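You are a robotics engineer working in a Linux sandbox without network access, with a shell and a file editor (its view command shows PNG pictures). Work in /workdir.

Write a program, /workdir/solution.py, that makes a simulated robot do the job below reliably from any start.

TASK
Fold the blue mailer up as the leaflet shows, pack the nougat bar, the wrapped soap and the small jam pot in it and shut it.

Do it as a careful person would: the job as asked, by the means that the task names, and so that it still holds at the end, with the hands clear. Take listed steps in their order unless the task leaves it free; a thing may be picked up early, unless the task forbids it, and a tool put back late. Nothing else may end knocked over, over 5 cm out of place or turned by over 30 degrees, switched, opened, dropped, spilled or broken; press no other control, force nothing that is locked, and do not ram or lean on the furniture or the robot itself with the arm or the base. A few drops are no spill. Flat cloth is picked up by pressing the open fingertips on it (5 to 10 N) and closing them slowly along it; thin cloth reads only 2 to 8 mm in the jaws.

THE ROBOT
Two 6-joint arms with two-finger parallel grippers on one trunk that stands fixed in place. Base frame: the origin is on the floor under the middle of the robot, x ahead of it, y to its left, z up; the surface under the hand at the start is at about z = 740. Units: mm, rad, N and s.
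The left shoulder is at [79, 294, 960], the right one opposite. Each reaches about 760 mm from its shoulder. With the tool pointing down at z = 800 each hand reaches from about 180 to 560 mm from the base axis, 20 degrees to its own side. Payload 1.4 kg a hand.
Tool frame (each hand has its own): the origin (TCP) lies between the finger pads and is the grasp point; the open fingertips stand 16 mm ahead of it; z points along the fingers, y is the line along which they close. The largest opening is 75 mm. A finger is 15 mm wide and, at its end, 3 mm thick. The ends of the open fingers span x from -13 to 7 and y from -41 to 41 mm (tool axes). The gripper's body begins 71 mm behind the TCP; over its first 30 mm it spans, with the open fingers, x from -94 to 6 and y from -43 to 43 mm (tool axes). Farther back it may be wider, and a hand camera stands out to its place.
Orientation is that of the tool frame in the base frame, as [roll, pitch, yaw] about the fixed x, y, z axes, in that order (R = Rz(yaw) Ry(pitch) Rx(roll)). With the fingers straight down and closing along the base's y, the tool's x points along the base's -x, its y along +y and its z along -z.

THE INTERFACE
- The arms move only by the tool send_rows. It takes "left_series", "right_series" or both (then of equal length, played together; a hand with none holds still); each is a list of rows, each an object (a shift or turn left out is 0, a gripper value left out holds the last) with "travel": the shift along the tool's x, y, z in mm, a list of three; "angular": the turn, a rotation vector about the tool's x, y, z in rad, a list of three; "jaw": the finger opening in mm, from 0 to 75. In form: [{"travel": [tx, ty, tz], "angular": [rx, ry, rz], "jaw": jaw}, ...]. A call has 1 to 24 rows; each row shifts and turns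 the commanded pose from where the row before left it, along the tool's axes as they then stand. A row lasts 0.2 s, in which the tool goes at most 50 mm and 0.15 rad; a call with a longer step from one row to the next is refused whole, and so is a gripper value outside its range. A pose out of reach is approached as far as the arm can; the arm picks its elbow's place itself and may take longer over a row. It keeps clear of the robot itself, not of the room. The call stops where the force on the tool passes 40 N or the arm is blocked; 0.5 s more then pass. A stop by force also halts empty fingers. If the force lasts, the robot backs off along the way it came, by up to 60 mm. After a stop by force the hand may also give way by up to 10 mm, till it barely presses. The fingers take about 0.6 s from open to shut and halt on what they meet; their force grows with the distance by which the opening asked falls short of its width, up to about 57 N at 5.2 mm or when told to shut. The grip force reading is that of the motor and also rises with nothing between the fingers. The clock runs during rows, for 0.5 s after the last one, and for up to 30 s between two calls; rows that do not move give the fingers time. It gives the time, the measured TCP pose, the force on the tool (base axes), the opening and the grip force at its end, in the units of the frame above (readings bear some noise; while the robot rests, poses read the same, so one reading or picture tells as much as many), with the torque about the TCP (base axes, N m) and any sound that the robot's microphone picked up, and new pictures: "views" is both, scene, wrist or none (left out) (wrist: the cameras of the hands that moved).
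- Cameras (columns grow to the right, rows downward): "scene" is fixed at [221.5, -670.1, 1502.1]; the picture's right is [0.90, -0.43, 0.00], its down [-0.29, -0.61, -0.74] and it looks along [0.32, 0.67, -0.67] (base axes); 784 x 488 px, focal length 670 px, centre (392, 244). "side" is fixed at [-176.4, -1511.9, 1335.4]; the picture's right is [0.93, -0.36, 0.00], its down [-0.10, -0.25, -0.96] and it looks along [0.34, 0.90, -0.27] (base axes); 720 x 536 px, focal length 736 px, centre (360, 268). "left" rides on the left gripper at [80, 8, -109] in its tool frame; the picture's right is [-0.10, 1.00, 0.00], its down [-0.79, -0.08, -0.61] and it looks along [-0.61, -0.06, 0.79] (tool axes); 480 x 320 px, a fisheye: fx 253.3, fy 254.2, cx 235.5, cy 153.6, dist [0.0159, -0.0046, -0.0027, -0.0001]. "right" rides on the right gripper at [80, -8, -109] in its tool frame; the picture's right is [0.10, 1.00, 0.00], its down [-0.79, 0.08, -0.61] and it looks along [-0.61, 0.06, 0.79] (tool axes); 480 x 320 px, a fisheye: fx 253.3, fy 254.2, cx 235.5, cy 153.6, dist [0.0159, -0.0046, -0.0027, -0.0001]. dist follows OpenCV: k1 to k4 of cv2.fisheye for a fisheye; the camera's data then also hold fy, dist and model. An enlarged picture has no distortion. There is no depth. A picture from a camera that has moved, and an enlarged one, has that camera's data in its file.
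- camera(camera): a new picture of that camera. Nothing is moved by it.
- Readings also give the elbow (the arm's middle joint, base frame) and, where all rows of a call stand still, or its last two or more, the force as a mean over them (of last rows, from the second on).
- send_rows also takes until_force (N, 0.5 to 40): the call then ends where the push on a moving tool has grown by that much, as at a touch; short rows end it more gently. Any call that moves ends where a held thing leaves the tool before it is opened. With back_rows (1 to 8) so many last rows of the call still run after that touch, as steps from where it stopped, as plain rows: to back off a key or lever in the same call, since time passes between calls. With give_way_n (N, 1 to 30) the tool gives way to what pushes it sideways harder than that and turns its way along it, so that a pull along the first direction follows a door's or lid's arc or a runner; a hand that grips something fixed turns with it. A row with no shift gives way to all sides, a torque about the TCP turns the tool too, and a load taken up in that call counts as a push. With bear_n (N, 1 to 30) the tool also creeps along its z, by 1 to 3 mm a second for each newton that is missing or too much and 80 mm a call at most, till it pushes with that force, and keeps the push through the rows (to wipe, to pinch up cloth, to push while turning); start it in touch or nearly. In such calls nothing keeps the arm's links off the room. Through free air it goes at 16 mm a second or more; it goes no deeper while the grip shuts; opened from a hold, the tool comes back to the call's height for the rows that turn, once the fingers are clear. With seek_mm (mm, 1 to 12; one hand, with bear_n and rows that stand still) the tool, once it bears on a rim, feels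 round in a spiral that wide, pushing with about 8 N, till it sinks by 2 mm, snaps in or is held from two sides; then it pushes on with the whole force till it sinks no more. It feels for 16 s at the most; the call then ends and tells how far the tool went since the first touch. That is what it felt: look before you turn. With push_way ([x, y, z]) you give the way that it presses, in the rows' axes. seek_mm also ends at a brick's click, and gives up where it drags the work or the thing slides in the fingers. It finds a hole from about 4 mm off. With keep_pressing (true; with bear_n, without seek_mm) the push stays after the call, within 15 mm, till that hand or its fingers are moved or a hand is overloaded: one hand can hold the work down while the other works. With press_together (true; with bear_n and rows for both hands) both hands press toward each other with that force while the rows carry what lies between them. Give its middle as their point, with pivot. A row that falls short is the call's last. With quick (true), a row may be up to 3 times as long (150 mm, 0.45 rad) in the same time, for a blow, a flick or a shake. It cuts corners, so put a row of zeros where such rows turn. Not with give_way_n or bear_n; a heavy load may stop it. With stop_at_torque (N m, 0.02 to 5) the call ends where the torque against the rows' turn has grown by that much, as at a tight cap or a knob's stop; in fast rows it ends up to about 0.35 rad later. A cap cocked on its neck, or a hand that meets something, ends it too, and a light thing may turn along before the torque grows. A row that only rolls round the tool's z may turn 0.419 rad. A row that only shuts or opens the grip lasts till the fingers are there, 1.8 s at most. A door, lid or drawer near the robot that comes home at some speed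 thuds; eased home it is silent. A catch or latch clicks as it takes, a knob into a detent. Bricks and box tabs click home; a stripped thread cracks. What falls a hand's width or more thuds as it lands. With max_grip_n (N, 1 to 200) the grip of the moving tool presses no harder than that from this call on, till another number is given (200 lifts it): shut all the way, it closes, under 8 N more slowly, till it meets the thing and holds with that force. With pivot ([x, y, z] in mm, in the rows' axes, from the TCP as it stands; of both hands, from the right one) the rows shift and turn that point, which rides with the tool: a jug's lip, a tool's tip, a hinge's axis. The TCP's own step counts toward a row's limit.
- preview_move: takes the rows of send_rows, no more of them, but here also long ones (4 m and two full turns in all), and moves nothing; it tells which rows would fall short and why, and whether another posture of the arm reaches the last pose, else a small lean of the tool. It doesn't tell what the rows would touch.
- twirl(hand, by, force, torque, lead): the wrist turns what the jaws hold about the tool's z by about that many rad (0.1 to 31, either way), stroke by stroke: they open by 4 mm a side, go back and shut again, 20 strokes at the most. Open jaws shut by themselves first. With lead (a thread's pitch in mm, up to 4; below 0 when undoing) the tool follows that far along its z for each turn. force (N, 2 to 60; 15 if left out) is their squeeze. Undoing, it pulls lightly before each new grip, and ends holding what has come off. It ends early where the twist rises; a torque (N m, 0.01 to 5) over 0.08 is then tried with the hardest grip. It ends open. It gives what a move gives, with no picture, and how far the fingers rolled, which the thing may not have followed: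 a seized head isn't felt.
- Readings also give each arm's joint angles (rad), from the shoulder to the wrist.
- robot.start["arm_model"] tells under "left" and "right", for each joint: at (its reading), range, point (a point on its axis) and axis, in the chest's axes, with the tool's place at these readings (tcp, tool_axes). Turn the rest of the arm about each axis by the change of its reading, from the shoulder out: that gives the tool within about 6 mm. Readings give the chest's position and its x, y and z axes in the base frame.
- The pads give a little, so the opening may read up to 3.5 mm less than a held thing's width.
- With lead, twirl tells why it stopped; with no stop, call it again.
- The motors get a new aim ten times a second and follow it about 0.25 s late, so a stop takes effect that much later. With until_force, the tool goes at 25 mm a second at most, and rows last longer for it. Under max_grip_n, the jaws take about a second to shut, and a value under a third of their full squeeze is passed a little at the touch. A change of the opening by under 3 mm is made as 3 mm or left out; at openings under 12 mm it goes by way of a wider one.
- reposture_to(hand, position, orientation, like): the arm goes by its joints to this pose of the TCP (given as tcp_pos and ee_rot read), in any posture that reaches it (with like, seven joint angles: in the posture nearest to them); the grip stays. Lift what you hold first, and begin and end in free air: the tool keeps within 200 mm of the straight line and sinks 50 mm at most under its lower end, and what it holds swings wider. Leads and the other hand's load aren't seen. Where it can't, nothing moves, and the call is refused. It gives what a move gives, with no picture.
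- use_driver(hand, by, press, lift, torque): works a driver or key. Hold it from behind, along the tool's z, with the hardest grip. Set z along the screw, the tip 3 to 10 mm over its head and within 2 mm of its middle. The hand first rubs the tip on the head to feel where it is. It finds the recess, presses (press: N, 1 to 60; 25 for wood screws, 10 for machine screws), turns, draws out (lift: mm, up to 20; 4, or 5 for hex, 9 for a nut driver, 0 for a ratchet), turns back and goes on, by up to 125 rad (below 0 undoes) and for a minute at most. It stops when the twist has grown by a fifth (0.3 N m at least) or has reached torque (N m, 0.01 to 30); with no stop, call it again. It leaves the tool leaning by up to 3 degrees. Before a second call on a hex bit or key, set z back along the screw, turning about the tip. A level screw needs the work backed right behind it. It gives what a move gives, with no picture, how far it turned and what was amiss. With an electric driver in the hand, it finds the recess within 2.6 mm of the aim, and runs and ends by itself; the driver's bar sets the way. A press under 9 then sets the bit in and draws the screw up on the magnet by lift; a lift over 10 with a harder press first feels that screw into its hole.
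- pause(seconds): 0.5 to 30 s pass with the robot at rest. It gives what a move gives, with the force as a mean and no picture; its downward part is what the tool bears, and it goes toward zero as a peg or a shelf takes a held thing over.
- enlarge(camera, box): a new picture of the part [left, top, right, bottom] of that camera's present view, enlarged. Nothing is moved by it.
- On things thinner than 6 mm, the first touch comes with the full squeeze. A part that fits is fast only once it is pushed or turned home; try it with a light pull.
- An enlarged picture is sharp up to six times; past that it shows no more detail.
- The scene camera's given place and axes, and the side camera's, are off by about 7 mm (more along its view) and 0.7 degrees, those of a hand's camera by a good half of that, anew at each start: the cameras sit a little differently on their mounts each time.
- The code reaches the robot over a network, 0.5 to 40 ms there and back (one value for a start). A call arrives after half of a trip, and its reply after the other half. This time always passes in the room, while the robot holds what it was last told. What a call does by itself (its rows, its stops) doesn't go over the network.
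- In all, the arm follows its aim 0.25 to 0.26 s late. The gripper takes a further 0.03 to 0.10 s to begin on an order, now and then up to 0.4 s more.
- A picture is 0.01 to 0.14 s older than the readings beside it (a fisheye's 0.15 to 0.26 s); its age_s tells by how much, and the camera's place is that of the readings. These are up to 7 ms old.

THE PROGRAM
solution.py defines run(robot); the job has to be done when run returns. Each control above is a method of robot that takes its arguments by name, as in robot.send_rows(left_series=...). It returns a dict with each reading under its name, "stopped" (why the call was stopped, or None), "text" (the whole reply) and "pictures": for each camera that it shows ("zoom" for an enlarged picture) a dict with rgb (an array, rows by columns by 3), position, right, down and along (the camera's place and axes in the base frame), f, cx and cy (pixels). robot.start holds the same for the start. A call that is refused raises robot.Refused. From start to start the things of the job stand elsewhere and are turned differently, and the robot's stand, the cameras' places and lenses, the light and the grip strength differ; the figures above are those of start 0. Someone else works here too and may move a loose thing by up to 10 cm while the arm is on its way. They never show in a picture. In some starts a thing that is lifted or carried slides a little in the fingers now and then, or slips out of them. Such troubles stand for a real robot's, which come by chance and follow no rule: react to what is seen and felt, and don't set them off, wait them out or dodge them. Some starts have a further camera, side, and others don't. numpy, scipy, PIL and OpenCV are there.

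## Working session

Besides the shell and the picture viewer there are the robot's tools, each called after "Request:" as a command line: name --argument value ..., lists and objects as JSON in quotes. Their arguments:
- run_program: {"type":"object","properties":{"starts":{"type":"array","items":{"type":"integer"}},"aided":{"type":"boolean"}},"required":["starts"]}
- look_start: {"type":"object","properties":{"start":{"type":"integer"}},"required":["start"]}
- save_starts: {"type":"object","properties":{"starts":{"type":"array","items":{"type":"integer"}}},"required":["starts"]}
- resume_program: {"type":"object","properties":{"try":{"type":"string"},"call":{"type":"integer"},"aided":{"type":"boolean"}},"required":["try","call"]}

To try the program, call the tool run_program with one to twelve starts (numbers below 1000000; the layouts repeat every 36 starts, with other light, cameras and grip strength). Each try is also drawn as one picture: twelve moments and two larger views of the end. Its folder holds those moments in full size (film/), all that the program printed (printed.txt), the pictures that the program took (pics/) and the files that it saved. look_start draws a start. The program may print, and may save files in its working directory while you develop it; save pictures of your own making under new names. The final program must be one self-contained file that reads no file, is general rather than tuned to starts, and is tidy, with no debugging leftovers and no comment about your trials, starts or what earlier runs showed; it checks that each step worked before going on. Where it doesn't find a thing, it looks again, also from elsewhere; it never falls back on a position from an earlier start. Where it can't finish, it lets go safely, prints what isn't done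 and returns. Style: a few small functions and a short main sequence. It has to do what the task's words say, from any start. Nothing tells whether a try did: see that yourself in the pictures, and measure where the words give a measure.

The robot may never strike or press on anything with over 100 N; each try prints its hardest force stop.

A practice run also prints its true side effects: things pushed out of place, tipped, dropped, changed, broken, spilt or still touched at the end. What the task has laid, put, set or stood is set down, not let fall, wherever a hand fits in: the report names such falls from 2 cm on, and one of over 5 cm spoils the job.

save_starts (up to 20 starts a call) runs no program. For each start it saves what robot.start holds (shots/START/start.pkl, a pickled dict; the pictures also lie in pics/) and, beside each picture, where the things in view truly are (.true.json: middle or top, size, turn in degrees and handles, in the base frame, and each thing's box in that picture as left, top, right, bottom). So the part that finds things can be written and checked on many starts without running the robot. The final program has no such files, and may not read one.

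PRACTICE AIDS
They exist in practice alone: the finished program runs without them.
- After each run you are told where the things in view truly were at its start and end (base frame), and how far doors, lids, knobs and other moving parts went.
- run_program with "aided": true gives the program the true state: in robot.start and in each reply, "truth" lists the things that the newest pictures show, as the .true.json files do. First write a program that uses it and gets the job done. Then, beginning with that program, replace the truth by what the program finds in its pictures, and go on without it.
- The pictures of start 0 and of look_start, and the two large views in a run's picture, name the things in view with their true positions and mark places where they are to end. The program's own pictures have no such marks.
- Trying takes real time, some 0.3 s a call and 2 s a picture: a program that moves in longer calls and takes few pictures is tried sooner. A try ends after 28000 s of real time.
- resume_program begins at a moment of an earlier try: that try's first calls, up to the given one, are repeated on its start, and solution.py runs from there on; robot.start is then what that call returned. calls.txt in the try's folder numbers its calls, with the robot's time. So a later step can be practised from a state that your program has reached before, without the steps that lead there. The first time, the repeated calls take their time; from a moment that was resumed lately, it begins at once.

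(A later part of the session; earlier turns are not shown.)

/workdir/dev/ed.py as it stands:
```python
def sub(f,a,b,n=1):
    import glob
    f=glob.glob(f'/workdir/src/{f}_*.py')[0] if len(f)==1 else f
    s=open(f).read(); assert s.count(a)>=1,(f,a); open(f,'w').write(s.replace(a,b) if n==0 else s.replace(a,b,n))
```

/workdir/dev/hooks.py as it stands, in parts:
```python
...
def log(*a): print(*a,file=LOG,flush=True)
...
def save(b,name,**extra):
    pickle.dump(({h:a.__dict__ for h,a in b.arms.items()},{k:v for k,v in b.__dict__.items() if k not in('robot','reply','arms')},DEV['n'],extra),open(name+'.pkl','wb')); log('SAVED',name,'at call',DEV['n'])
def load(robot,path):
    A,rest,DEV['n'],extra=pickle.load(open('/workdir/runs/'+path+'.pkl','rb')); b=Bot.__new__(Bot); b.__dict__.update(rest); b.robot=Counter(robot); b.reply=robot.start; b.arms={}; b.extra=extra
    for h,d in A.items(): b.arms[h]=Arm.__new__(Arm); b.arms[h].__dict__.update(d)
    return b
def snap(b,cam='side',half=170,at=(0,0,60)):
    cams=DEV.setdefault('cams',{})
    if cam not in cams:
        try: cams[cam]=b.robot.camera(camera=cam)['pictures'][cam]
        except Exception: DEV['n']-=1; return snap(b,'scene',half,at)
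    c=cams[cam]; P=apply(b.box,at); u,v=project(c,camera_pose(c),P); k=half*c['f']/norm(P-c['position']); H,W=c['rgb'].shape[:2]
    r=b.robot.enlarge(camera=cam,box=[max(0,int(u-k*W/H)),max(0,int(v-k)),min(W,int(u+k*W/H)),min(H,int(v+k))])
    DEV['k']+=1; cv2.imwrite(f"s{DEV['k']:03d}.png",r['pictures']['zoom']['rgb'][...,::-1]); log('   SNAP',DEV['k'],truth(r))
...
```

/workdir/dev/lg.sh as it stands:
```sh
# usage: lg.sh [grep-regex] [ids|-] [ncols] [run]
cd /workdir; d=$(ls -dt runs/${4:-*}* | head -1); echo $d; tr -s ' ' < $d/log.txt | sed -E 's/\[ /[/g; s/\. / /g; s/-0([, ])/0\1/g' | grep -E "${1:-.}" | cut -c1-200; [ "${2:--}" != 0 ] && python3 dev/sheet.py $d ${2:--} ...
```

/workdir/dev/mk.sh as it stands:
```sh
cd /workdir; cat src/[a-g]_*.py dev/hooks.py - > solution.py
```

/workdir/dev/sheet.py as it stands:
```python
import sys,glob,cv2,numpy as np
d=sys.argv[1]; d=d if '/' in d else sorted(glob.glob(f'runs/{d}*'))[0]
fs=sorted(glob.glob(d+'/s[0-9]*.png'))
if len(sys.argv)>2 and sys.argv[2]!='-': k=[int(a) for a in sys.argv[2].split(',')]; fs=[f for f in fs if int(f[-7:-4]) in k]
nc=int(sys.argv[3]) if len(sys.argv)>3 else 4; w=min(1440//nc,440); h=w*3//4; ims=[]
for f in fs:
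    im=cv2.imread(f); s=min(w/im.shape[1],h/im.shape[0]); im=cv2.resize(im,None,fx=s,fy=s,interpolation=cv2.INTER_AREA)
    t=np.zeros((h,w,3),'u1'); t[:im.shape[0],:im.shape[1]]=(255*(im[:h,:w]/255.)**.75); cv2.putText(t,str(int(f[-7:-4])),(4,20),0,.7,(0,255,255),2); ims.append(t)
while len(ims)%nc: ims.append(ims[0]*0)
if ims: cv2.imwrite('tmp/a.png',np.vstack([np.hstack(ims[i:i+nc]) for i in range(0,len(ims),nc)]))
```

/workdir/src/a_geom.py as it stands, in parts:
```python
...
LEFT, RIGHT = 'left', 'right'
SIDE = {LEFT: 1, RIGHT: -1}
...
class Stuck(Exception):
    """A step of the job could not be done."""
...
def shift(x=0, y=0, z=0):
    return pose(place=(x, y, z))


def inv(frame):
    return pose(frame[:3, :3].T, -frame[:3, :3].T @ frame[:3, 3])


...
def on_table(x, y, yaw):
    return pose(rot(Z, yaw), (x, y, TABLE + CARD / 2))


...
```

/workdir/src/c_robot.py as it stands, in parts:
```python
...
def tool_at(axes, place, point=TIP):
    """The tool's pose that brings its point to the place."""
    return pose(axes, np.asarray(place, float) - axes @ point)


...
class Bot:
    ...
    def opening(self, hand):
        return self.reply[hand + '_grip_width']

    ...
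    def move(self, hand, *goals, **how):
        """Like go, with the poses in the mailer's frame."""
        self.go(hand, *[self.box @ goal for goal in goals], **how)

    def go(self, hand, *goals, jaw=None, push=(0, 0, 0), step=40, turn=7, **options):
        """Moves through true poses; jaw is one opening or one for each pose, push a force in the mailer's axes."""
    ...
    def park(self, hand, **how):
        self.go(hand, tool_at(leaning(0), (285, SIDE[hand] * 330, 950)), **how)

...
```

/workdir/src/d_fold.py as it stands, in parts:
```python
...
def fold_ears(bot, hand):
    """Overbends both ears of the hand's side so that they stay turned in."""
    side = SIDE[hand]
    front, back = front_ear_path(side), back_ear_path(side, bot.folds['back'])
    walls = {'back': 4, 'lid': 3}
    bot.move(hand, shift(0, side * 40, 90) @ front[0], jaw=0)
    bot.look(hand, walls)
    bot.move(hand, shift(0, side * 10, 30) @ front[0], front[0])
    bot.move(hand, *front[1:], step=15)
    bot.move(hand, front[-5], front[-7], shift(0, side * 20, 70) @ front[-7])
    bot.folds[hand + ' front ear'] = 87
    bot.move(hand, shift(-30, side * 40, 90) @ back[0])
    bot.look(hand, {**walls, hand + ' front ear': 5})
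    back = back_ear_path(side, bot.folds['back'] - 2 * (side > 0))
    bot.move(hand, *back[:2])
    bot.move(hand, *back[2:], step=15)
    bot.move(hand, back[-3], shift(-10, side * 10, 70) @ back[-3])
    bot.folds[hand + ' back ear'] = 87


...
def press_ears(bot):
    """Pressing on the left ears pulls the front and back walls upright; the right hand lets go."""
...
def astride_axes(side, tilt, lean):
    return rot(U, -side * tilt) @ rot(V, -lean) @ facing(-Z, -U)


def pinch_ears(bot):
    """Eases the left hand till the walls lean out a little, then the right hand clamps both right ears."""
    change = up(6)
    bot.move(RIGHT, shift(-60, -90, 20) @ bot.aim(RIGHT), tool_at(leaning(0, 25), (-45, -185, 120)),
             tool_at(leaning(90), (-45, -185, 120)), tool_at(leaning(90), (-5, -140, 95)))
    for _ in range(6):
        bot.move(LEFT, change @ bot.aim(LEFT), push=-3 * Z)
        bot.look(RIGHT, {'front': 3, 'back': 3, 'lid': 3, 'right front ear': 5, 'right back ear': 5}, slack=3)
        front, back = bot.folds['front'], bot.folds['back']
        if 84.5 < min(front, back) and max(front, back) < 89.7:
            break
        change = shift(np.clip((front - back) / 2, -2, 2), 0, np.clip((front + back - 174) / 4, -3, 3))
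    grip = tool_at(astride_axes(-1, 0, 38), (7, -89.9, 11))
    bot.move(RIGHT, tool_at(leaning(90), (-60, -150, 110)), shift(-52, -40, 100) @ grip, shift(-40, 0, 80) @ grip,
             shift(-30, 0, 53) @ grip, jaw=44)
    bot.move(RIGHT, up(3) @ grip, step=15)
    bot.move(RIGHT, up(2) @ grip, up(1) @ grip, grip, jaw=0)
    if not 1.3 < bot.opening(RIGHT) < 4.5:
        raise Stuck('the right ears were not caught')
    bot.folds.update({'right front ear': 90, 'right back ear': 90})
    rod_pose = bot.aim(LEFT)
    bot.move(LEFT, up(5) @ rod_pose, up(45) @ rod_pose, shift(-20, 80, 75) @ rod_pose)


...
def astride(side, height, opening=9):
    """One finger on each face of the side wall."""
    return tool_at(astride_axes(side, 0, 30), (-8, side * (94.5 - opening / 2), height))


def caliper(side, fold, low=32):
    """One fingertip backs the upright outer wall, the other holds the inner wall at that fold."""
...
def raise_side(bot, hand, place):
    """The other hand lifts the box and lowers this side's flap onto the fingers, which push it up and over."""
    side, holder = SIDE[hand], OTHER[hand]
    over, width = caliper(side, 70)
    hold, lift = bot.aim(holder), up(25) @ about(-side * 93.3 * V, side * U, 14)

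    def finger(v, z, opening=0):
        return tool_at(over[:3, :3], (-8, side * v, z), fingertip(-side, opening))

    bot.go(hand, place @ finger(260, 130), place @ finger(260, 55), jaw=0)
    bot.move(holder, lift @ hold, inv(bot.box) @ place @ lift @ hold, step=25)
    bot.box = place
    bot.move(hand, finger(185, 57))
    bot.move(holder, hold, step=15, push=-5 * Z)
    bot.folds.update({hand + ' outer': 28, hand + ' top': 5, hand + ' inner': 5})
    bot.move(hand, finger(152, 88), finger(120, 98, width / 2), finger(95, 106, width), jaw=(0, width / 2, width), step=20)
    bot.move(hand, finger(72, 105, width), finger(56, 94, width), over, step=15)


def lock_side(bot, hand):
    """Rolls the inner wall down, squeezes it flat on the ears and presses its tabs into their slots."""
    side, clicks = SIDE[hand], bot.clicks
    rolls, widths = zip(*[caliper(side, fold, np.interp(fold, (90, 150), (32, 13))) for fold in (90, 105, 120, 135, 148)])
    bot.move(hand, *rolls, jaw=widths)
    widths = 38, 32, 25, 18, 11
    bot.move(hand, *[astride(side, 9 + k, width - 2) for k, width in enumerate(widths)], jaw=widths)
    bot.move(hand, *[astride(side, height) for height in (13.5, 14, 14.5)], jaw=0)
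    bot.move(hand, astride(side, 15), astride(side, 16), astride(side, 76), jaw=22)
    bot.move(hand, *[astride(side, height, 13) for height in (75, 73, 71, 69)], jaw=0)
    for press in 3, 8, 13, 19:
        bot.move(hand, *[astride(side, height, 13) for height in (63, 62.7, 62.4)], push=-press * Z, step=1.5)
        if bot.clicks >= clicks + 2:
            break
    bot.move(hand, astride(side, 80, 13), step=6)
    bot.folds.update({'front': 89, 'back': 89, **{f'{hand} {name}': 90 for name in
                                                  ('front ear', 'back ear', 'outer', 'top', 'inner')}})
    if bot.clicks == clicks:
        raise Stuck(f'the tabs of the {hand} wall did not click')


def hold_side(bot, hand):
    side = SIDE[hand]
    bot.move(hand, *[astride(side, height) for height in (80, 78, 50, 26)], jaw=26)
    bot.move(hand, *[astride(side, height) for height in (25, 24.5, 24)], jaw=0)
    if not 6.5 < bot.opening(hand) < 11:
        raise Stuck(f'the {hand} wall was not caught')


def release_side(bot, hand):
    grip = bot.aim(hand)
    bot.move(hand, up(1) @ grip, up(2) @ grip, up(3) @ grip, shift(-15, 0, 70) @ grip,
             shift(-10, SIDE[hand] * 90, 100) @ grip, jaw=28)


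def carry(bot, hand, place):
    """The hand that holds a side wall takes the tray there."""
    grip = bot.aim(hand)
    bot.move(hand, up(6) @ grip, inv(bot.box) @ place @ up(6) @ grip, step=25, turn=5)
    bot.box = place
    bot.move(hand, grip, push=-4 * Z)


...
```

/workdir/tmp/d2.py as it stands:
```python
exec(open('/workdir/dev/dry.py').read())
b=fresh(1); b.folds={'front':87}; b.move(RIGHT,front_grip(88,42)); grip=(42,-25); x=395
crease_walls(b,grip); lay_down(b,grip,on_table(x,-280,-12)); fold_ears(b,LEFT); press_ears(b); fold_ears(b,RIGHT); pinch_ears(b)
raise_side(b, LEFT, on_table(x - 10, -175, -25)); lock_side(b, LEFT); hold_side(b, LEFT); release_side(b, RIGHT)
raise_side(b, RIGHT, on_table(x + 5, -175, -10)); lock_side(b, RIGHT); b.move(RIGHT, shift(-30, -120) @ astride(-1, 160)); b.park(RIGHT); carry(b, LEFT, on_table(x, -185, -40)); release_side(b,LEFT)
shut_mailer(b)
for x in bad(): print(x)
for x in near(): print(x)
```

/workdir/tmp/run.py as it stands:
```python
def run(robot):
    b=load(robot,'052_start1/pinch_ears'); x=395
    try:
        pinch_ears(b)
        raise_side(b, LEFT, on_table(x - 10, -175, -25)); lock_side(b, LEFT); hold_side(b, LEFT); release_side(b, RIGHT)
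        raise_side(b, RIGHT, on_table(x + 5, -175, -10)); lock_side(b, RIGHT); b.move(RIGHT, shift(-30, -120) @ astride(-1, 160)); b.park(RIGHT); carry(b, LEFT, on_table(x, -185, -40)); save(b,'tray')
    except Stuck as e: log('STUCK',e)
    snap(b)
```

```bash
cd /workdir; sh dev/lg.sh . - 3 | cut -c1-170
```

```text
runs/053_start1
SAVED pinch_ears at call 129
131 r 211 pinch_ears to -5,-140,95 e 0,2,0 F 3,0,0 w 0.0 | lfe=72 lbe=84 rbe=96 fw=92 [400,-287,1] y-10 t0
132 l 212 pinch_ears to -2,77,54 e -1,2,-5 F 1,0,-1 w 0.0 | lfe=73 lbe=84 [400,-287,0] y-10 t0
 LOOK 1 r pinch_ears n=137/243 d [1 0 1 0 -2 0.] box 403,-289,-10.5 f=87.8(87.8) b=88.1(?) l=0.8(?) rfe=85.5(88.0) rbe=85.7(87.8) | 400,-287,0] y-10 t0
135 r 218 pinch_ears to -23,-90,64 e 0,2,0 F -2,0,2 w 44.4 | lfe=73 lbe=84 fw=87 [400,-287,0] y-10 t0
136 r 219 pinch_ears to 7,-90,14 e -1,2,0 F -2,0,2 w 44.4 | lfe=73 lbe=84 fw=87 [400,-287,0] y-10 t0
137 r 220 pinch_ears to 7,-90,11 e 0,1,1 F -7,1,14 w 2.2 | lfe=73 lbe=84 fw=87 [400,-287,0] y-10 t0
138 l 222 pinch_ears to -22,160,129 e 2,1,-1 F 3,-3,-3 w 0.0 | fw=87 bw=87 lfe=73 [401,-287,1] y-10 t0
SAVED raise_side_left at call 138
139 l 224 raise_side to 19,362,57 e 1,2,3 F -6,0,2 w 0.0 | fw=87 bw=87 lbe=84 lfe=73 [402,-287,1] y-11 t0
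140 r 226 raise_side to -54,17,36 e 0,1,0 F 2,-1,-4 w 2.2 | fw=87 bw=87 [382,-177,45] y-25 t14
141 l 227 raise_side to -8,185,57 e 0,2,0 F 4,0,-2 w 0.0 | low=4 fw=87 bw=87 [381,-178,44] y-25 t14
142 r 228 raise_side to 7,-90,11 e 1,3,2 F -6,-3,21 w 2.2 | liw=14 rfe=92 rbe=92 lwt=16 low=19 lfe=73 [384,-174,4] y-25 t2
143 l 230 raise_side to -8,119,80 e 4,6,0 F -3,3,3 w 69.8 | liw=10 lwt=75 lfe=74 low=18 lbe=84 [384,-174,2] y-25 t1
144 l 232 raise_side to -8,71,58 e 9,5,4 F 1,1,3 w 69.6 | rfe=93 rbe=93 liw=9 low=9 lwt=136 [385,-187,0] y-27 t0
SAVED lock_side_left at call 144
145 l 233 lock_side to -8,77,17 e 5,-4,6 F -6,4,3 w 36.5 | lfe=102 rfe=93 rbe=93 liw=8 lbe=102 lwt=157 [385,-187,0] y-27 t0
146 l 235 lock_side to -8,90,13 e 6,-9,4 F 6,-7,0 w 11.5 | lfe=104 liw=14 lbe=104 lwt=156 [386,-183,1] y-26 t0
147 l 236 lock_side to -8,90,15 e 4,-1,4 F 1,-1,2 w 2.2 | lfe=93 liw=58 lbe=93 lwt=115 [387,-180,2] y-26 t1
148 l 238 lock_side to -8,90,76 e -1,-1,-1 F 6,-3,-2 w 22.1 | lfe=84 liw=27 [388,-178,1] y-26 t1
149 l 239 lock_side to -8,88,69 e 0,0,2 F -1,0,2 w 0.0 | lfe=84 liw=27 lwt=86 [388,-178,1] y-26 t1
150 l 241 lock_side to -8,88,62 e -5,2,-4 F 5,-3,1 w 0.0 | lfe=84 liw=27 lwt=86 [388,-178,1] y-26 t1
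151 l 242 lock_side to -8,88,62 e -13,6,-13 F -1,1,3 w 0.0 | lfe=70 liw=27 lwt=86 [388,-178,1] y-26 t0
152 l 244 lock_side to -8,88,62 e -19,9,-21 F 0,-1,3 w 0.0 | lfe=50 liw=27 lwt=86 [387,-178,0] y-26 t0
153 l 245 lock_side to -8,88,62 e -28,12,-29 F 1,0,3 w 0.0 | lfe=6 liw=25 lwt=81 [387,-178,0] y-25 t0
154 l 246 lock_side to -8,88,80 e 0,1,0 F -4,2,-2 w 0.0 | lfe=37 liw=25 [387,-178,1] y-25 t0
FAIL Stuck('the tabs of the left wall did not click')
STUCK the tabs of the left wall did not click
 SNAP 2 lfe=37 liw=25 [387,-178,1] y-25 t0
```

View /workdir/tmp/a.png

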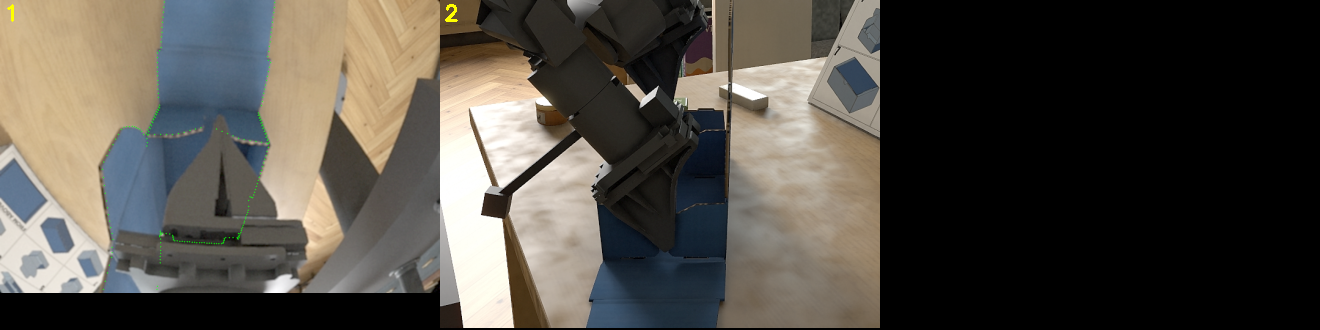

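```bash
cd /workdir; sed -n '/^def run/,$p' runs/042_start1/solution.py | cut -c1-250; grep -n "def side_wall" -A32 dev/ops.py | cut -c1-250; tr -s ' ' < runs/042_start1/log.txt | sed -E 's/\[ /[/g; s/blue m//' | cut -c1-190 | head -32
```

```text
def run(robot):
    b=load(robot,'034_start1/ears'); tsync(b)
    G=at(straddle(-1,0,38),END,(7,-89.9,11)); N=inv(b.B())@b.aim('left'); zz=lambda:ap(inv(b.B())@b.pose('left'),END)
    z0=zz(); log('z0',z0)
    mv(b,'right',up(90,-40)@G,up(53,-30)@G,jaw=44); mv(b,'right',up(3)@G,step=15)
    for f,k in((8,0),(4,0),(3,1.5),(3,3),(3,4.5),(3,6),(3,7.5)):
        mv(b,'left',up(k)@N,push=-f*Z); log('dz',zz()-z0); r=tall(b,'left')
        if (ang(tall(b,'side'),'back wall') or ang(r,'back wall') or ang(r,'front wall')+3.5)<89.5: break
    mv(b,'right',up(2)@G,up(1)@G,G,jaw=0)
    s=1; h='left'; u=-8; lean=30; P,Wd=raise_side(s,u,lean); tip=lambda v,z:at(P[0][:3,:3],END,(u,s*v,z))
    W=box_T(385,-175,D(-25))
    b.go('left',b.B()@up(10)@N,b.B()@up(50)@N,b.B()@up(80,-20,80)@N,W@tip(260,130),W@tip(260,55)); tsync(b); tall(b,'side'); save(b,'pinch')
    G=inv(b.B())@b.pose('right'); K=up(25)@about(vec(0,-93.3,0),D(14)*U)
    b.go('right',b.B()@K@G,W@K@G,step=25); b.box=W
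    mv(b,h,tip(190,55))
    b.run({'left':[W@P[1]],'right':[W@G]},step=15); mv(b,'right',G,push=-5*Z)
    mv(b,h,*P[2:5],jaw=Wd[2:5],step=20); save(b,'up')
    mv(b,h,*P[5:],jaw=Wd[5:],step=15); snap(b); save(b,'roll')
    for fs in((90,105,120),(135,150),(165,180)):
        Ts,ws=zip(*[caliper(s,f,u,lean) for f in fs]); mv(b,h,*Ts,jaw=ws); wsnap(b,h)
    mv(b,h,T_(None,[0,0,-1.5])@Ts[-1],jaw=0); snap(b); wsnap(b,h); save(b,'click')
47:def side_wall(b,h,o,W):
48-    s=b.H[h].side; u=-8; P,Wd=raise_side(s,u,30); tip=lambda v,z:at(P[0][:3,:3],END,(u,s*v,z))
49-    G=inv(b.B())@b.aim(o); K=up(25)@about(vec(0,-s*93.3,0),s*D(14)*U)
50-    b.go(h,W@tip(260,130),W@tip(260,55),jaw=0); b.go(o,b.B()@K@G,W@K@G,step=25); b.box=W
51-    mv(b,h,tip(190,55)); b.run({h:[W@P[1]],o:[W@G]},step=15,push={o:-5*Z})
52-    mv(b,h,*P[2:5],jaw=Wd[2:5],step=20); mv(b,h,*P[5:],jaw=Wd[5:],step=15)
53-    Ts,ws=zip(*[caliper(s,f,u,30,np.interp(f,(90,150),(32,13))) for f in(90,105,120,135,148)]); mv(b,h,*Ts,jaw=ws); wsnap(b,h)
54-    ws=(38,32,25,18,11); mv(b,h,*[astride(s,9+i,w-2) for i,w in enumerate(ws)],jaw=ws)
55-    mv(b,h,*[astride(s,z) for z in(13.5,14,14.5)],jaw=0); wsnap(b,h)
56-    mv(b,h,astride(s,15),astride(s,16),astride(s,76),jaw=22); r=mv(b,h,astride(s,72,13),astride(s,69,13),astride(s,66,13),jaw=0)
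57-    for f in(4,9,14):
58-        if f>4 and 'click' in r['text']+r0['text']: break
59-        r0=r; r=mv(b,h,*[astride(s,62-k,13) for k in(0,.2,.4)],push=-f*Z,step=1.5)
60-    mv(b,h,astride(s,80,13),step=6); wsnap(b,h)
61-def hold_side(b,h,u=-8,lean=30):
62-    s=b.H[h].side; T=lambda z:astride(s,z,9,u,lean)
63-    mv(b,h,T(80),T(78),T(50),T(26),jaw=26); mv(b,h,T(25),T(24.5),T(24),jaw=0)
64-def front_grip(s,z,side=0,v=45,wall=86): return panel('front',front=wall)@at(Rz(-s*D(side))@facing(U,s*V),END,(-56.5-z,s*v,0))
65-def tuck_grip(s,tilt=0): return at(Rz(-s*D(tilt))@facing(-s*V,-U),END,(227.5+29,s*60,0))
66-def wing_path(s,pitch=25,back=86,lid=-2,r=40):
67-    F=panel('lid',back=back,lid=lid); R=Rz(-s*D(pitch))@facing(-s*V,-U); front=np.sign(R[2,1])
68-    way=((-22,150,30),(-14,114,30),(10,114,36),(26,104,46),(33,86,52),(31,68,48),(21,55,36),(10,49,20),(4,48,9))
69-    return [F@at(R,pad(front,w),(117.7+r,s*v,n)) for n,v,w in way],[w for *_,w in way]
70-def fold_wing(b,h,pitch,r):
71-    s=b.H[h].side; P,w=wing_path(s,pitch,90,0,r)
72-    mv(b,h,up(70,0,s*30)@P[0],P[0],jaw=w[0]); mv(b,h,*P[1:],jaw=w[1:],step=15)
73-    mv(b,h,*[up(k)@P[-1] for k in(.5,1,0)],jaw=0)
74-def leave_wing(b,h,pitch,r):
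75-    s=b.H[h].side; P,w=wing_path(s,pitch,90,0,r)
76-    mv(b,h,*P[-2:3:-1],up(0,0,s*45)@P[4],up(70,0,s*70)@P[4],jaw=w[-2:3:-1]+[w[4]]*2)
77-def on_tuck(lid,tuck,d,gam,w=None):
78-    F=panel('lid',back=90,lid=lid); p=ap(inv(F)@panel('tuck',back=90,lid=lid,tuck=tuck),(227.5+d,-20,-TH/2))
79-    R=Ry(D(gam))@facing(-U,-V); w=w or (p[2]+TH/2)/np.cos(D(gam))
 T lfe=85 lbe=92 low=1 lwt=1 rfe=84 fw=90 bw=92 rbe=83 l=-2 [397.0, -278.0, 742.0] yaw-100.0 tilt0
z0 [-0.3 74.9 38.9]
144 r 217.1 to [-24.2 -89.9 64.3] err [0.3 -0.3 -1.6] F [0.4 -1.9 2.4] w 44.4 | lfe=85 lbe=92 rfe=84 low=1 rbe=83 lwt=1 fw=90 bw=92 [397.0, -278.0, 742.0] yaw-100.0 tilt0
145 r 218.4 to [5.8 -89.9 14.3] err [-0.8 0.3 -2.3] F [-1.8 -0.4 2.9] w 44.4 | rfe=84 rbe=83 lfe=85 lbe=92 low=1 lwt=1 fw=90 [397.0, -278.0, 742.0] yaw-100.0 tilt0
146 l 219.4 to [-2.5 74. 48.8] err [3.3 -1.1 -2. ] F [-2.2 3.2 8.8] w 0.0 | rfe=84 rbe=83 lfe=85 lbe=92 low=1 lwt=1 fw=89 [397.0, -278.0, 741.0] yaw-100.0 tilt0
dz [2.5 -1.6 7. ]
 T rfe=84 rbe=83 lfe=85 lbe=92 low=1 lwt=1 fw=89 [397.0, -278.0, 741.0] yaw-100.0 tilt0
 T rfe=84 rbe=83 lfe=85 lbe=92 low=1 lwt=1 fw=89 [397.0, -278.0, 741.0] yaw-100.0 tilt0
149 l 220.4 to [-2.5 74. 48.8] err [3.4 -2.1 0.2] F [3.7 -2.8 -1.5] w 0.0 | rfe=84 rbe=83 lfe=85 lbe=92 low=1 lwt=1 fw=89 [397.0, -278.0, 741.0] yaw-100.0 tilt0
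dz [2.6 -2.6 9.1]
 T rfe=84 rbe=83 lfe=85 lbe=92 low=1 lwt=1 fw=89 [397.0, -278.0, 741.0] yaw-100.0 tilt0
 T rfe=84 rbe=83 lfe=85 lbe=92 low=1 lwt=1 fw=89 [397.0, -278.0, 741.0] yaw-100.0 tilt0
152 l 221.2 to [-2.5 74. 50.3] err [3.3 -1.3 -1.1] F [-1.3 0.6 1.8] w 0.0 | rfe=84 rbe=83 lfe=85 lbe=92 low=1 lwt=1 fw=88 [397.0, -278.0, 741.0] yaw-100.0 tilt0
dz [2.4 -1.8 9.2]
 T rfe=84 rbe=83 lfe=85 lbe=92 low=1 lwt=1 fw=88 [397.0, -278.0, 741.0] yaw-100.0 tilt0
 T rfe=84 rbe=83 lfe=85 lbe=92 low=1 lwt=1 fw=88 [397.0, -278.0, 741.0] yaw-100.0 tilt0
155 l 222.0 to [-2.5 74. 51.8] err [3.6 -1.1 -2.4] F [-0.6 0.4 1.8] w 0.0 | rfe=84 rbe=83 lfe=85 lbe=92 low=1 lwt=1 fw=88 [397.0, -278.0, 741.0] yaw-100.0 tilt0
dz [2.8 -1.6 9.4]
 T rfe=84 rbe=83 lfe=85 lbe=92 low=1 lwt=1 fw=88 [397.0, -278.0, 741.0] yaw-100.0 tilt0
 T rfe=84 rbe=83 lfe=85 lbe=92 low=1 lwt=1 fw=88 [397.0, -278.0, 741.0] yaw-100.0 tilt0
158 l 222.8 to [-2.5 74. 53.3] err [3.8 -1.3 -3.3] F [3.7 -2.6 -3.4] w 0.0 | rfe=84 rbe=83 lfe=85 lbe=92 low=1 lwt=1 fw=88 [397.0, -278.0, 741.0] yaw-100.0 tilt0
dz [3. -1.7 10. ]
 T rfe=84 rbe=83 lfe=85 lbe=92 low=1 lwt=1 fw=88 [397.0, -278.0, 741.0] yaw-100.0 tilt0
 T rfe=84 rbe=83 lfe=85 lbe=92 low=1 lwt=1 fw=88 [397.0, -278.0, 741.0] yaw-100.0 tilt0
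161 l 223.6 to [-2.5 74. 54.8] err [3. -1.2 -4.7] F [1.7 -2.3 -0.8] w 0.0 | rfe=84 rbe=83 lfe=84 lbe=90 low=1 lwt=1 fw=87 [397.0, -278.0, 741.0] yaw-100.0 tilt0
dz [2.1 -1.6 10. ]
 T rfe=84 rbe=83 lfe=84 lbe=90 low=1 lwt=1 fw=87 [397.0, -278.0, 741.0] yaw-100.0 tilt0
 T rfe=84 rbe=83 lfe=84 lbe=90 low=1 lwt=1 fw=87 [397.0, -278.0, 741.0] yaw-100.0 tilt0
164 l 224.3 to [-2.5 74. 56.3] err [2.9 -0.7 -5.9] F [-3.5 3.1 1.8] w 0.0 | rfe=84 lfe=84 rbe=83 lbe=89 low=1 lwt=1 fw=86 [397.0, -278.0, 742.0] yaw-100.0 tilt0
dz [2. -1.1 10.2]
 T rfe=84 lfe=84 rbe=83 lbe=89 low=1 lwt=1 fw=86 [397.0, -278.0, 741.0] yaw-100.0 tilt0
 T rfe=84 lfe=84 rbe=83 lbe=89 low=1 lwt=1 fw=86 [397.0, -278.0, 741.0] yaw-100.0 tilt0
```

```bash
cd /workdir; python3 - <<'E'
exec(open('dev/ed.py').read())
sub('d',"""def pinch_ears(bot):""","""def at_ears(side, v, height):
    return tool_at(astride_axes(side, 0, 38), (7, side * v, height))


def pinch_ears(bot):""")
sub('d',"grip = tool_at(astride_axes(-1, 0, 38), (7, -89.9, 11))","grip = at_ears(-1, 89.9, 11)")
sub('d',"84.5 < min(front, back) and max(front, back) < 89.7","84 < min(front, back) and max(front, back) < 88.7")
sub('d',"(front + back - 174) / 4","(front + back - 173) / 4")
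sub('d',"""    bot.go(hand, place @ finger(260, 130), place @ finger(260, 55), jaw=0)
    bot.move(holder, lift @ hold, inv(bot.box) @ place @ lift @ hold, step=25)
    bot.box = place
    bot.move(hand, finger(185, 57))
""","""    bot.go(hand, place @ lift @ at_ears(side, 190, 100), jaw=0)
    bot.move(holder, lift @ hold, inv(bot.box) @ place @ lift @ hold, step=25)
    bot.box = place
    bot.move(hand, *[lift @ at_ears(side, v, height) for v, height in ((130, 24), (84, 24), (84, 24), (130, 30))])
    bot.move(hand, finger(255, 135), finger(260, 55), finger(185, 57))
""")
sub('d',"""    bot.move(hand, *front[1:], step=15)
""","""    bot.move(hand, *front[1:-3], step=15)
    bot.move(hand, *front[-3:], front[-1], push=-4 * U)
""")
E
python3 tmp/d2.py | grep -E "raise_side|fold_ears"; sh dev/mk.sh < tmp/run.py
```

```text
(('fold_ears', 212, 'r'), (np.float64(0.1), 'q6'))
(('fold_ears', 222, 'l'), (11, 'left inner'))
(('fold_ears', 223, 'l'), (0, 'left wing'))
(('fold_ears', 224, 'l'), (5, 'left front ear'))
(('fold_ears', 219, 'r'), (9, 'tuck'))
(('fold_ears', 223, 'r'), (0, 'front'))
(('fold_ears', 224, 'r'), (3, 'right wing'))
(('raise_side', 304, 'r'), (11, 'lid'))
(('raise_side', 306, 'l'), (10, 'tuck'))
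(('raise_side', 307, 'l'), (11, 'tuck'))
(('raise_side', 308, 'r'), (0, 'front'))
(('raise_side', 311, 'l'), (11, 'left wing'))
(('raise_side', 308, 'l'), (8, 'front'))
```

```bash
cd /workdir; sh dev/mk.sh <<'E'
def run(robot):
    b=load(robot,'052_start1/fold_ears_left'); x=395
    try:
        fold_ears(b, LEFT); press_ears(b); fold_ears(b, RIGHT); pinch_ears(b)
        raise_side(b, LEFT, on_table(x - 10, -175, -25)); lock_side(b, LEFT); hold_side(b, LEFT); release_side(b, RIGHT)
        raise_side(b, RIGHT, on_table(x + 5, -175, -10)); lock_side(b, RIGHT); b.move(RIGHT, shift(-30, -120) @ astride(-1, 160)); b.park(RIGHT); carry(b, LEFT, on_table(x, -185, -40)); save(b,'tray')
    except Stuck as e: log('STUCK',e)
    snap(b)
E
```

```text
(no output)
```

Request:
resume_program --try "052_start1" --call 99 --aided true

```text
start 1: the program ran to its end; ended at 287 s after 80 calls; force stops 1, the hardest at 46 N; side effects: gift mailer right roll is still touched; gift mailer left side is still touched; gift mailer left inner is still touched; picture: runs/054_start1/film.png
truly, at the start (base frame, mm): blue mailer middle [357.0, -116.0, 741.0], turned -90.0 degrees; nougat bar middle [606.0, 113.0, 748.0], turned 103.0 degrees; blue mailer inside top [361.0, -116.0, 743.0], turned -90.0 degrees; wrapped soap middle [484.0, 109.0, 750.0], turned -23.0 degrees; small jam pot middle [332.0, 160.0, 755.0], turned -97.0 degrees; blue mailer front wall middle [270.0, -116.0, 741.0], turned to 0.0 degrees (shut 90.0, open 0.0); blue mailer right front ear middle [271.0, -231.0, 741.0], turned to -0.0 degrees (shut 90.0, open 0.0); blue mailer right outer wall middle [356.0, -240.0, 741.0], turned to -0.0 degrees (shut 90.0, open 0.0); blue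 mailer left front ear middle [272.0, -1.0, 741.0], turned to -0.0 degrees (shut 90.0, open 0.0); blue mailer back wall middle [444.0, -117.0, 741.0], turned to -0.0 degrees (shut 90.0, open 0.0); blue mailer left outer wall middle [358.0, 8.0, 741.0], turned to -0.0 degrees (shut 90.0, open 0.0); blue mailer right wall top middle [356.0, -274.0, 741.0], turned to 0.0 degrees (shut 90.0, open 0.0); blue mailer right back ear middle [442.0, -232.0, 741.0], turned to 0.0 degrees (shut 90.0, open 0.0); blue mailer left wall top middle [358.0, 42.0, 741.0], turned to 0.0 degrees (shut 90.0, open 0.0); blue mailer right inner wall middle [356.0, -307.0, 741.0], turned to 0.0 degrees (shut 90.0, open 0.0); blue mailer left back ear middle [443.0, -2.0, 741.0], turned to 0.0 degrees (shut 90.0, open 0.0)
truly, at the end (base frame, mm): blue mailer middle [399.0, -174.0, 742.0], turned -100.0 degrees; nougat bar middle [606.0, 113.0, 748.0], turned 103.0 degrees; blue mailer inside top [403.0, -175.0, 743.0], turned -100.0 degrees; wrapped soap middle [484.0, 110.0, 750.0], turned -22.0 degrees; small jam pot middle [332.0, 160.0, 755.0], turned -97.0 degrees; blue mailer left inner wall middle [414.0, -89.0, 774.0], turned to 99.3 degrees (shut 90.0, open 0.0); blue mailer left outer wall middle [415.0, -82.0, 772.0], turned to 90.3 degrees (shut 90.0, open 0.0); blue mailer left front ear middle [382.0, -80.0, 772.0], turned to 89.8 degrees (shut 90.0, open 0.0); blue mailer right wall top middle [383.0, -263.0, 804.0], turned to 69.7 degrees (shut 90.0, open 0.0); blue mailer left wall top middle [415.0, -86.0, 803.0], turned to 81.1 degrees (shut 90.0, open 0.0); blue mailer left back ear middle [447.0, -91.0, 772.0], turned to 89.8 degrees (shut 90.0, open 0.0); blue mailer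 right inner wall middle [384.0, -259.0, 775.0], turned to 108.8 degrees (shut 90.0, open 0.0); blue mailer right outer wall middle [382.0, -266.0, 772.0], turned to 89.8 degrees (shut 90.0, open 0.0); blue mailer right front ear middle [350.0, -257.0, 772.0], turned to 89.5 degrees (shut 90.0, open 0.0); blue mailer right back ear middle [415.0, -269.0, 772.0], turned to 89.5 degrees (shut 90.0, open 0.0); blue mailer right lid wing middle [442.0, -288.0, 858.0], turned to 0.1 degrees (shut 90.0, open 0.0)
truly, parts that move: blue mailer front wall turns from 90 (shut) to 0 (open) degrees: 0 at the start, 0 to 138.4 on the way, 86.9 at the end; blue mailer right front ear turns from 90 (shut) to 0 (open) degrees: -0 at the start, -2.8 to 172 on the way, 89.5 at the end; blue mailer right outer wall turns from 90 (shut) to 0 (open) degrees: -0 at the start, -1.2 to 90.4 on the way, 89.8 at the end; blue mailer left front ear turns from 90 (shut) to 0 (open) degrees: -0 at the start, -2.8 to 166.6 on the way, 89.8 at the end; blue mailer back wall turns from 90 (shut) to 0 (open) degrees: -0 at the start, -0.2 to 91.8 on the way, 87 at the end; blue mailer left outer wall turns from 90 (shut) to 0 (open) degrees: -0 at the start, -6.1 to 90.5 on the way, 90.3 at the end; blue mailer right wall top turns from 90 (shut) to 0 (open) degrees: 0 at the start, 0 to 99 on the way, 69.7 at the end; blue mailer right back ear turns from 90 (shut) to 0 (open) degrees: 0 at the start, -1.4 to 172 on the way, 89.5 at the end
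```

```bash
cd /workdir; sh dev/lg.sh . 0 | cut -c1-150 | grep -vE "^1(0[0-3]|0[6-9]) "
```

```text
runs/054_start1
SAVED fold_ears_left at call 99
 LOOK 1 l fold_ears n=201/227 d [0 0 -2 0 -2 1.] box 395,-282,-12.5 b=65.1(65.9) l=1.1(?) | 396,-283,0] y-13 t0
104 l 163 fold_ears to -29,63,35 e 4,0,1 F 5,-3,0 w 0.0 | lfe=143 bw=66 [397,-283,0] y-13 t0
105 l 164 fold_ears to -44,57,35 e 0,-2,1 F 7,-3,0 w 0.0 | lfe=167 bw=66 [395,-282,1] y-11 t0
 LOOK 2 l fold_ears n=127/147 d [1 0 5 2 3 -1.] box 398,-280,-11.2 b=65.8(65.9) l=0.9(?) lfe=87.0(?) | 395,-282,0] y-11 t0
110 l 173 fold_ears to 81,124,14 e 1,2,1 F -2,3,2 w 0.0 | [395,-282,1] y-12 t0
111 l 176 fold_ears to 63,52,24 e -1,0,1 F -5,4,2 w 0.0 | lbe=172 bw=57 [395,-282,0] y-12 t0
112 l 177 fold_ears to 41,65,100 e 0,0,-1 F 4,-4,-2 w 0.0 | bw=56 [395,-282,0] y-12 t0
SAVED press_ears at call 112
113 l 179 press_ears to 38,73,96 e 1,1,0 F -5,4,3 w 0.0 | bw=56 [395,-282,0] y-12 t0
114 l 180 press_ears to 38,73,63 e -5,-1,-2 F -3,1,9 w 0.0 | lbe=95 bw=61 [395,-282,0] y-12 t0
115 l 182 press_ears to 0,73,47 e 0,1,-2 F 4,-2,6 w 0.0 | lfe=81 [395,-282,0] y-12 t0
116 l 183 press_ears to 0,73,48 e -3,2,-10 F -2,2,20 w 0.0 | lfe=81 [395,-282,0] y-12 t0
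117 r 184 press_ears to -60,-55,33 e 1,1,-1 F 0,-1,-3 w 40.3 | lfe=81 [395,-282,0] y-12 t0
118 r 185 press_ears to -60,-136,119 e 1,2,-1 F -2,0,0 w 40.3 | lfe=81 [395,-282,0] y-12 t0
SAVED fold_ears_right at call 118
119 r 186 fold_ears to -77,-149,125 e 1,2,-1 F 3,-1,0 w 0.0 | lfe=81 [395,-282,0] y-12 t0
 LOOK 3 r fold_ears n=165/246 d [-2 0 -2 0 -3 0.] box 398,-283,-11.9 b=89.6(91.1) l=2.4(0.3) | 395,-282,0] y-12 t0
122 r 189 fold_ears to -77,-109,35 e 1,2,1 F 0,-1,3 w 0.0 | lfe=81 [395,-282,0] y-12 t0
123 r 192 fold_ears to -29,-69,35 e 4,-3,0 F 4,-1,0 w 0.0 | rfe=149 lfe=80 [398,-283,0] y-10 t0
124 r 193 fold_ears to -44,-63,35 e -2,-1,-2 F 5,-3,2 w 0.0 | rfe=172 lfe=78 lbe=85 [393,-284,0] y-13 t0
125 r 195 fold_ears to -12,-116,105 e 0,1,0 F 4,-1,0 w 0.0 | lfe=78 lbe=85 [392,-284,1] y-13 t0
126 r 199 fold_ears to 48,-212,120 e 0,1,-2 F 3,-4,-1 w 0.0 | lfe=78 lbe=85 [393,-284,0] y-13 t0
 LOOK 4 r fold_ears n=114/122 d [0 0 -6 -2 -2 0.] box 396,-285,-13.7 b=90.9(91.6) l=1.5(0.2) rfe=87.0(?) | 393,-284,0] y-13 t0
129 r 202 fold_ears to 72,-124,30 e 0,1,-1 F 5,-4,-5 w 0.0 | lfe=78 lbe=85 [393,-284,1] y-13 t0
130 r 206 fold_ears to 51,-52,30 e -2,1,-2 F -4,-2,1 w 0.0 | rbe=172 lfe=77 lbe=84 [392,-284,1] y-13 t0
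131 r 207 fold_ears to 28,-65,100 e 1,1,-1 F 0,2,-3 w 0.0 | lfe=77 lbe=84 [392,-285,1] y-13 t0
SAVED pinch_ears at call 131
133 r 214 pinch_ears to -5,-140,95 e 0,1,0 F -6,-1,0 w 0.0 | lfe=77 lbe=84 [393,-285,1] y-13 t0
134 l 215 pinch_ears to -2,78,54 e -1,2,-5 F -2,3,3 w 0.0 | lfe=76 lbe=83 fw=85 [392,-285,0] y-13 t0
 LOOK 5 r pinch_ears n=134/250 d [1 0 2 0 -2 1.] box 395,-287,-13.0 f=85.2(84.7) b=85.0(?) l=-0.1(?) rfe=87.2(90.4) rbe=85.6(87.6) | 392,-285,0] y-13 
137 r 221 pinch_ears to -23,-90,64 e 1,1,0 F -1,-1,3 w 44.4 | lfe=76 lbe=83 fw=84 [392,-285,0] y-13 t0
138 r 222 pinch_ears to 7,-90,14 e 0,2,0 F -2,-1,2 w 44.4 | lfe=76 lbe=84 fw=84 [392,-285,0] y-13 t0
139 r 223 pinch_ears to 7,-90,11 e 1,1,2 F -8,0,16 w 2.2 | lfe=76 lbe=83 fw=84 [393,-285,0] y-13 t0
140 l 225 pinch_ears to -21,160,128 e 0,0,-1 F 3,-2,-4 w 0.0 | fw=84 bw=84 lfe=76 [393,-285,1] y-13 t0
SAVED raise_side_left at call 140
141 l 228 raise_side to 5,258,191 e 1,0,1 F -4,3,-2 w 0.0 | fw=84 bw=84 lbe=83 [394,-285,1] y-13 t0
142 r 230 raise_side to -47,14,36 e 0,0,0 F 2,0,-2 w 2.2 | row=4 fw=84 bw=84 [381,-177,44] y-25 t14
143 l 232 raise_side to 7,116,108 e 0,0,-1 F 6,-3,0 w 0.0 | row=4 [380,-177,43] y-25 t14
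144 l 236 raise_side to -8,185,57 e 0,0,0 F 3,2,-1 w 0.0 | row=4 low=4 fw=84 bw=84 [378,-180,42] y-25 t14
145 r 237 raise_side to 7,-90,11 e 1,3,3 F -6,-4,20 w 2.2 | liw=8 rfe=94 rbe=94 lwt=9 low=27 fw=85 bw=84 [381,-175,2] y-24 t1
146 l 238 raise_side to -8,119,80 e 1,1,2 F -5,2,3 w 69.6 | rfe=94 rbe=94 liw=6 lwt=7 low=85 fw=85 [382,-175,2] y-24 t1
147 l 240 raise_side to -8,71,58 e 3,2,2 F -3,4,4 w 69.6 | lwt=55 liw=13 rfe=94 rbe=94 fw=85 [382,-175,2] y-24 t1
SAVED lock_side_left at call 147
148 l 242 lock_side to -8,77,17 e 7,-1,6 F -1,1,2 w 36.5 | liw=53 rfe=93 rbe=93 fw=85 bw=84 [382,-178,1] y-24 t0
 TEXT 149 stopped in row 6 (left hand): the held thing left the tool; the commanded pose is now the measured one
151 l 246 lock_side to -8,90,13 e 5,-2,2 F 4,-3,0 w 10.3 | liw=104 rfe=93 lwt=75 rbe=93 fw=85 [382,-179,1] y-23 t0
152 l 247 lock_side to -8,90,15 e 6,-1,1 F 3,-1,-1 w 8.6 | liw=105 rfe=93 lwt=76 rbe=93 fw=85 [382,-179,1] y-23 t0
153 l 248 lock_side to -8,90,76 e -1,0,-2 F -1,1,-2 w 21.6 | lwt=76 rfe=93 rbe=93 liw=104 fw=85 [382,-179,1] y-23 t0
154 l 250 lock_side to -8,88,69 e -1,0,1 F 0,0,1 w 0.0 | lwt=76 rfe=93 rbe=93 liw=104 fw=85 [382,-179,1] y-23 t0
 TEXT 155 heard: click, click
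155 l 252 lock_side to -8,88,62 e -2,1,1 F -7,3,10 w 0.0 | lwt=81 rfe=93 rbe=93 liw=99 fw=85 [382,-179,0] y-23 t0
156 l 253 lock_side to -8,88,80 e -1,0,-2 F -1,1,-1 w 0.0 | rfe=93 lwt=81 rbe=93 liw=99 fw=85 [382,-179,1] y-23 t0
157 l 254 hold_side to -8,90,26 e -1,0,1 F -1,0,2 w 25.9 | liw=99 lwt=81 rfe=93 rbe=93 fw=85 [382,-179,1] y-23 t0
158 l 255 hold_side to -8,90,24 e -1,0,1 F 1,-1,2 w 8.9 | liw=100 lwt=81 rfe=93 rbe=93 fw=85 [383,-179,1] y-24 t0
159 r 258 release_side to -3,-180,111 e 1,0,-2 F 3,2,0 w 28.3 | liw=100 lwt=81 fw=86 bw=87 [382,-178,1] y-25 t0
SAVED raise_side_right at call 159
160 r 259 raise_side to 61,-144,191 e -1,1,-2 F -3,-2,-2 w 0.0 | liw=100 lwt=81 fw=86 bw=87 [382,-178,1] y-25 t0
161 l 260 raise_side to -19,97,49 e -2,2,-2 F -1,2,-2 w 8.6 | liw=100 lwt=81 fw=86 bw=87 [396,-172,42] y-10 t13
162 r 263 raise_side to 7,-116,108 e 0,1,-1 F -2,1,0 w 0.0 | liw=100 lwt=81 [396,-171,42] y-10 t13
163 r 266 raise_side to -8,-185,57 e 0,-1,-3 F 2,-4,-2 w 0.0 | liw=100 lwt=81 row=4 fw=87 bw=87 [397,-169,41] y-10 t12
164 l 267 raise_side to -8,90,24 e -2,3,-1 F -5,4,10 w 8.6 | liw=99 lwt=81 riw=8 rwt=9 row=28 fw=87 [397,-175,1] y-10 t0
165 r 269 raise_side to -8,-119,80 e -1,-1,-2 F 2,-3,0 w 69.1 | liw=99 lwt=81 riw=6 rwt=7 row=86 [397,-175,0] y-10 t0
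166 r 270 raise_side to -8,-71,58 e 1,-1,0 F -2,-4,3 w 69.1 | rwt=56 liw=99 lwt=81 riw=13 [397,-175,0] y-10 t0
SAVED lock_side_right at call 166
167 r 272 lock_side to -8,-77,17 e 4,1,2 F -2,-2,4 w 34.3 | riw=50 liw=99 lwt=81 rwt=99 fw=87 [397,-174,0] y-10 t0
 TEXT 168 stopped in row 6 (right hand): the held thing left the tool; the commanded pose is now the measured one
170 r 277 lock_side to -8,-90,13 e 0,2,0 F -1,-1,0 w 11.5 | liw=99 riw=109 lwt=81 rwt=70 fw=87 [397,-174,0] y-10 t0
171 r 278 lock_side to -8,-90,15 e -1,1,-2 F 3,2,0 w 8.4 | liw=99 riw=109 lwt=81 rwt=71 fw=87 [397,-175,1] y-11 t0
172 r 280 lock_side to -8,-90,76 e 0,0,-1 F 1,1,-3 w 21.6 | liw=99 lwt=81 rwt=70 riw=109 [397,-175,0] y-11 t0
173 r 281 lock_side to -8,-88,69 e 0,0,0 F 0,0,1 w 0.0 | liw=99 rwt=70 lwt=81 riw=109 [397,-175,0] y-11 t0
174 r 283 lock_side to -8,-88,62 e -2,-2,2 F -7,-1,24 w 0.0 | liw=99 rwt=70 lwt=81 riw=109 [397,-175,0] y-11 t0
175 r 284 lock_side to -8,-88,62 e -4,-2,0 F -5,-2,25 w 0.0 | liw=99 rwt=70 lwt=81 riw=109 [397,-175,0] y-11 t0
176 r 285 lock_side to -8,-88,62 e -6,-3,-2 F -6,-2,32 w 0.0 | liw=99 rwt=70 lwt=81 riw=108 [397,-175,0] y-11 t0
 TEXT 177 stopped in row 4 (right hand): the force on the tool passed its limit at 46 N (the readings are from after the stop); the commanded pose is 
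177 r 287 lock_side to -7,-92,65 e 0,0,0 F -3,-1,14 w 0.0 | liw=99 rwt=70 lwt=81 riw=109 [399,-174,1] y-10 t0
FAIL Blocked('the right hand met something')
STUCK the right hand met something
 SNAP 6 liw=99 rwt=70 lwt=81 riw=109 [399,-174,1] y-10 t0
```

```bash
cd /workdir; python3 - <<'E'
exec(open('dev/ed.py').read())
s=open('src/d_fold.py').read()
a=s.index("def lock_side"); b=s.index("def hold_side")
s=s[:a]+'''def press_tabs(bot, hand):
    """Strokes the inner wall down into its slots and presses on its top; tells whether the tabs clicked."""
    side, clicks = SIDE[hand], bot.clicks
    bot.move(hand, astride(side, 22), jaw=16)
    bot.move(hand, *[astride(side, height) for height in (22, 21.5, 21, 20.5, 20)], jaw=0, max_grip_n=12)
    bot.move(hand, astride(side, 13), step=2, push=-12 * Z)
    bot.go(hand, jaw=22, max_grip_n=200)
    if bot.clicks < clicks + 2:
        bot.move(hand, astride(side, 76))
        bot.move(hand, *[astride(side, height, 13) for height in (75, 73, 71, 69)], jaw=0)
        for height in 65, 63.5, 62, 60, 58, 55:
            bot.move(hand, astride(side, height, 13))
            if bot.clicks >= clicks + 2 or bot.reply[hand + '_contact_force'][2] > 18:
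                break
    bot.move(hand, astride(side, 80, 11))
    return bot.clicks > clicks


def lock_side(bot, hand):
    """Rolls the inner wall down, squeezes it flat on the ears and presses its tabs into their slots."""
    side, clicks = SIDE[hand], bot.clicks
    rolls, widths = zip(*[caliper(side, fold, np.interp(fold, (90, 150), (32, 13))) for fold in (90, 105, 120, 135, 148)])
    bot.move(hand, *rolls, jaw=widths)
    widths = 38, 32, 25, 18, 11
    bot.move(hand, *[astride(side, 9 + k, width - 2) for k, width in enumerate(widths)], jaw=widths)
    bot.move(hand, *[astride(side, height) for height in (13.5, 14, 14.5)], jaw=0)
    bot.folds.update({'front': 88, 'back': 88, **{f'{hand} {name}': 90 for name in
                                                  ('front ear', 'back ear', 'outer', 'top', 'inner')}})
    if not 6.5 < bot.opening(hand) < 11:
        raise Stuck(f'the {hand} wall did not roll over')
    for _ in range(3):
        if press_tabs(bot, hand) or bot.clicks > clicks:
            return
        bot.move(hand, astride(side, 78), astride(side, 76), astride(side, 40), jaw=26)
    raise Stuck(f'the tabs of the {hand} wall did not click')


'''+s[b:]
open('src/d_fold.py','w').write(s)
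E
sh dev/mk.sh <<'E'
def run(robot):
    b=load(robot,'054_start1/lock_side_right'); x=395
    try:
        lock_side(b, RIGHT); b.move(RIGHT, shift(-30, -120) @ astride(-1, 160)); b.park(RIGHT); carry(b, LEFT, on_table(x, -185, -40)); save(b,'tray')
    except Stuck as e: log('STUCK',e)
    snap(b)
E
```

```text
(no output)
```

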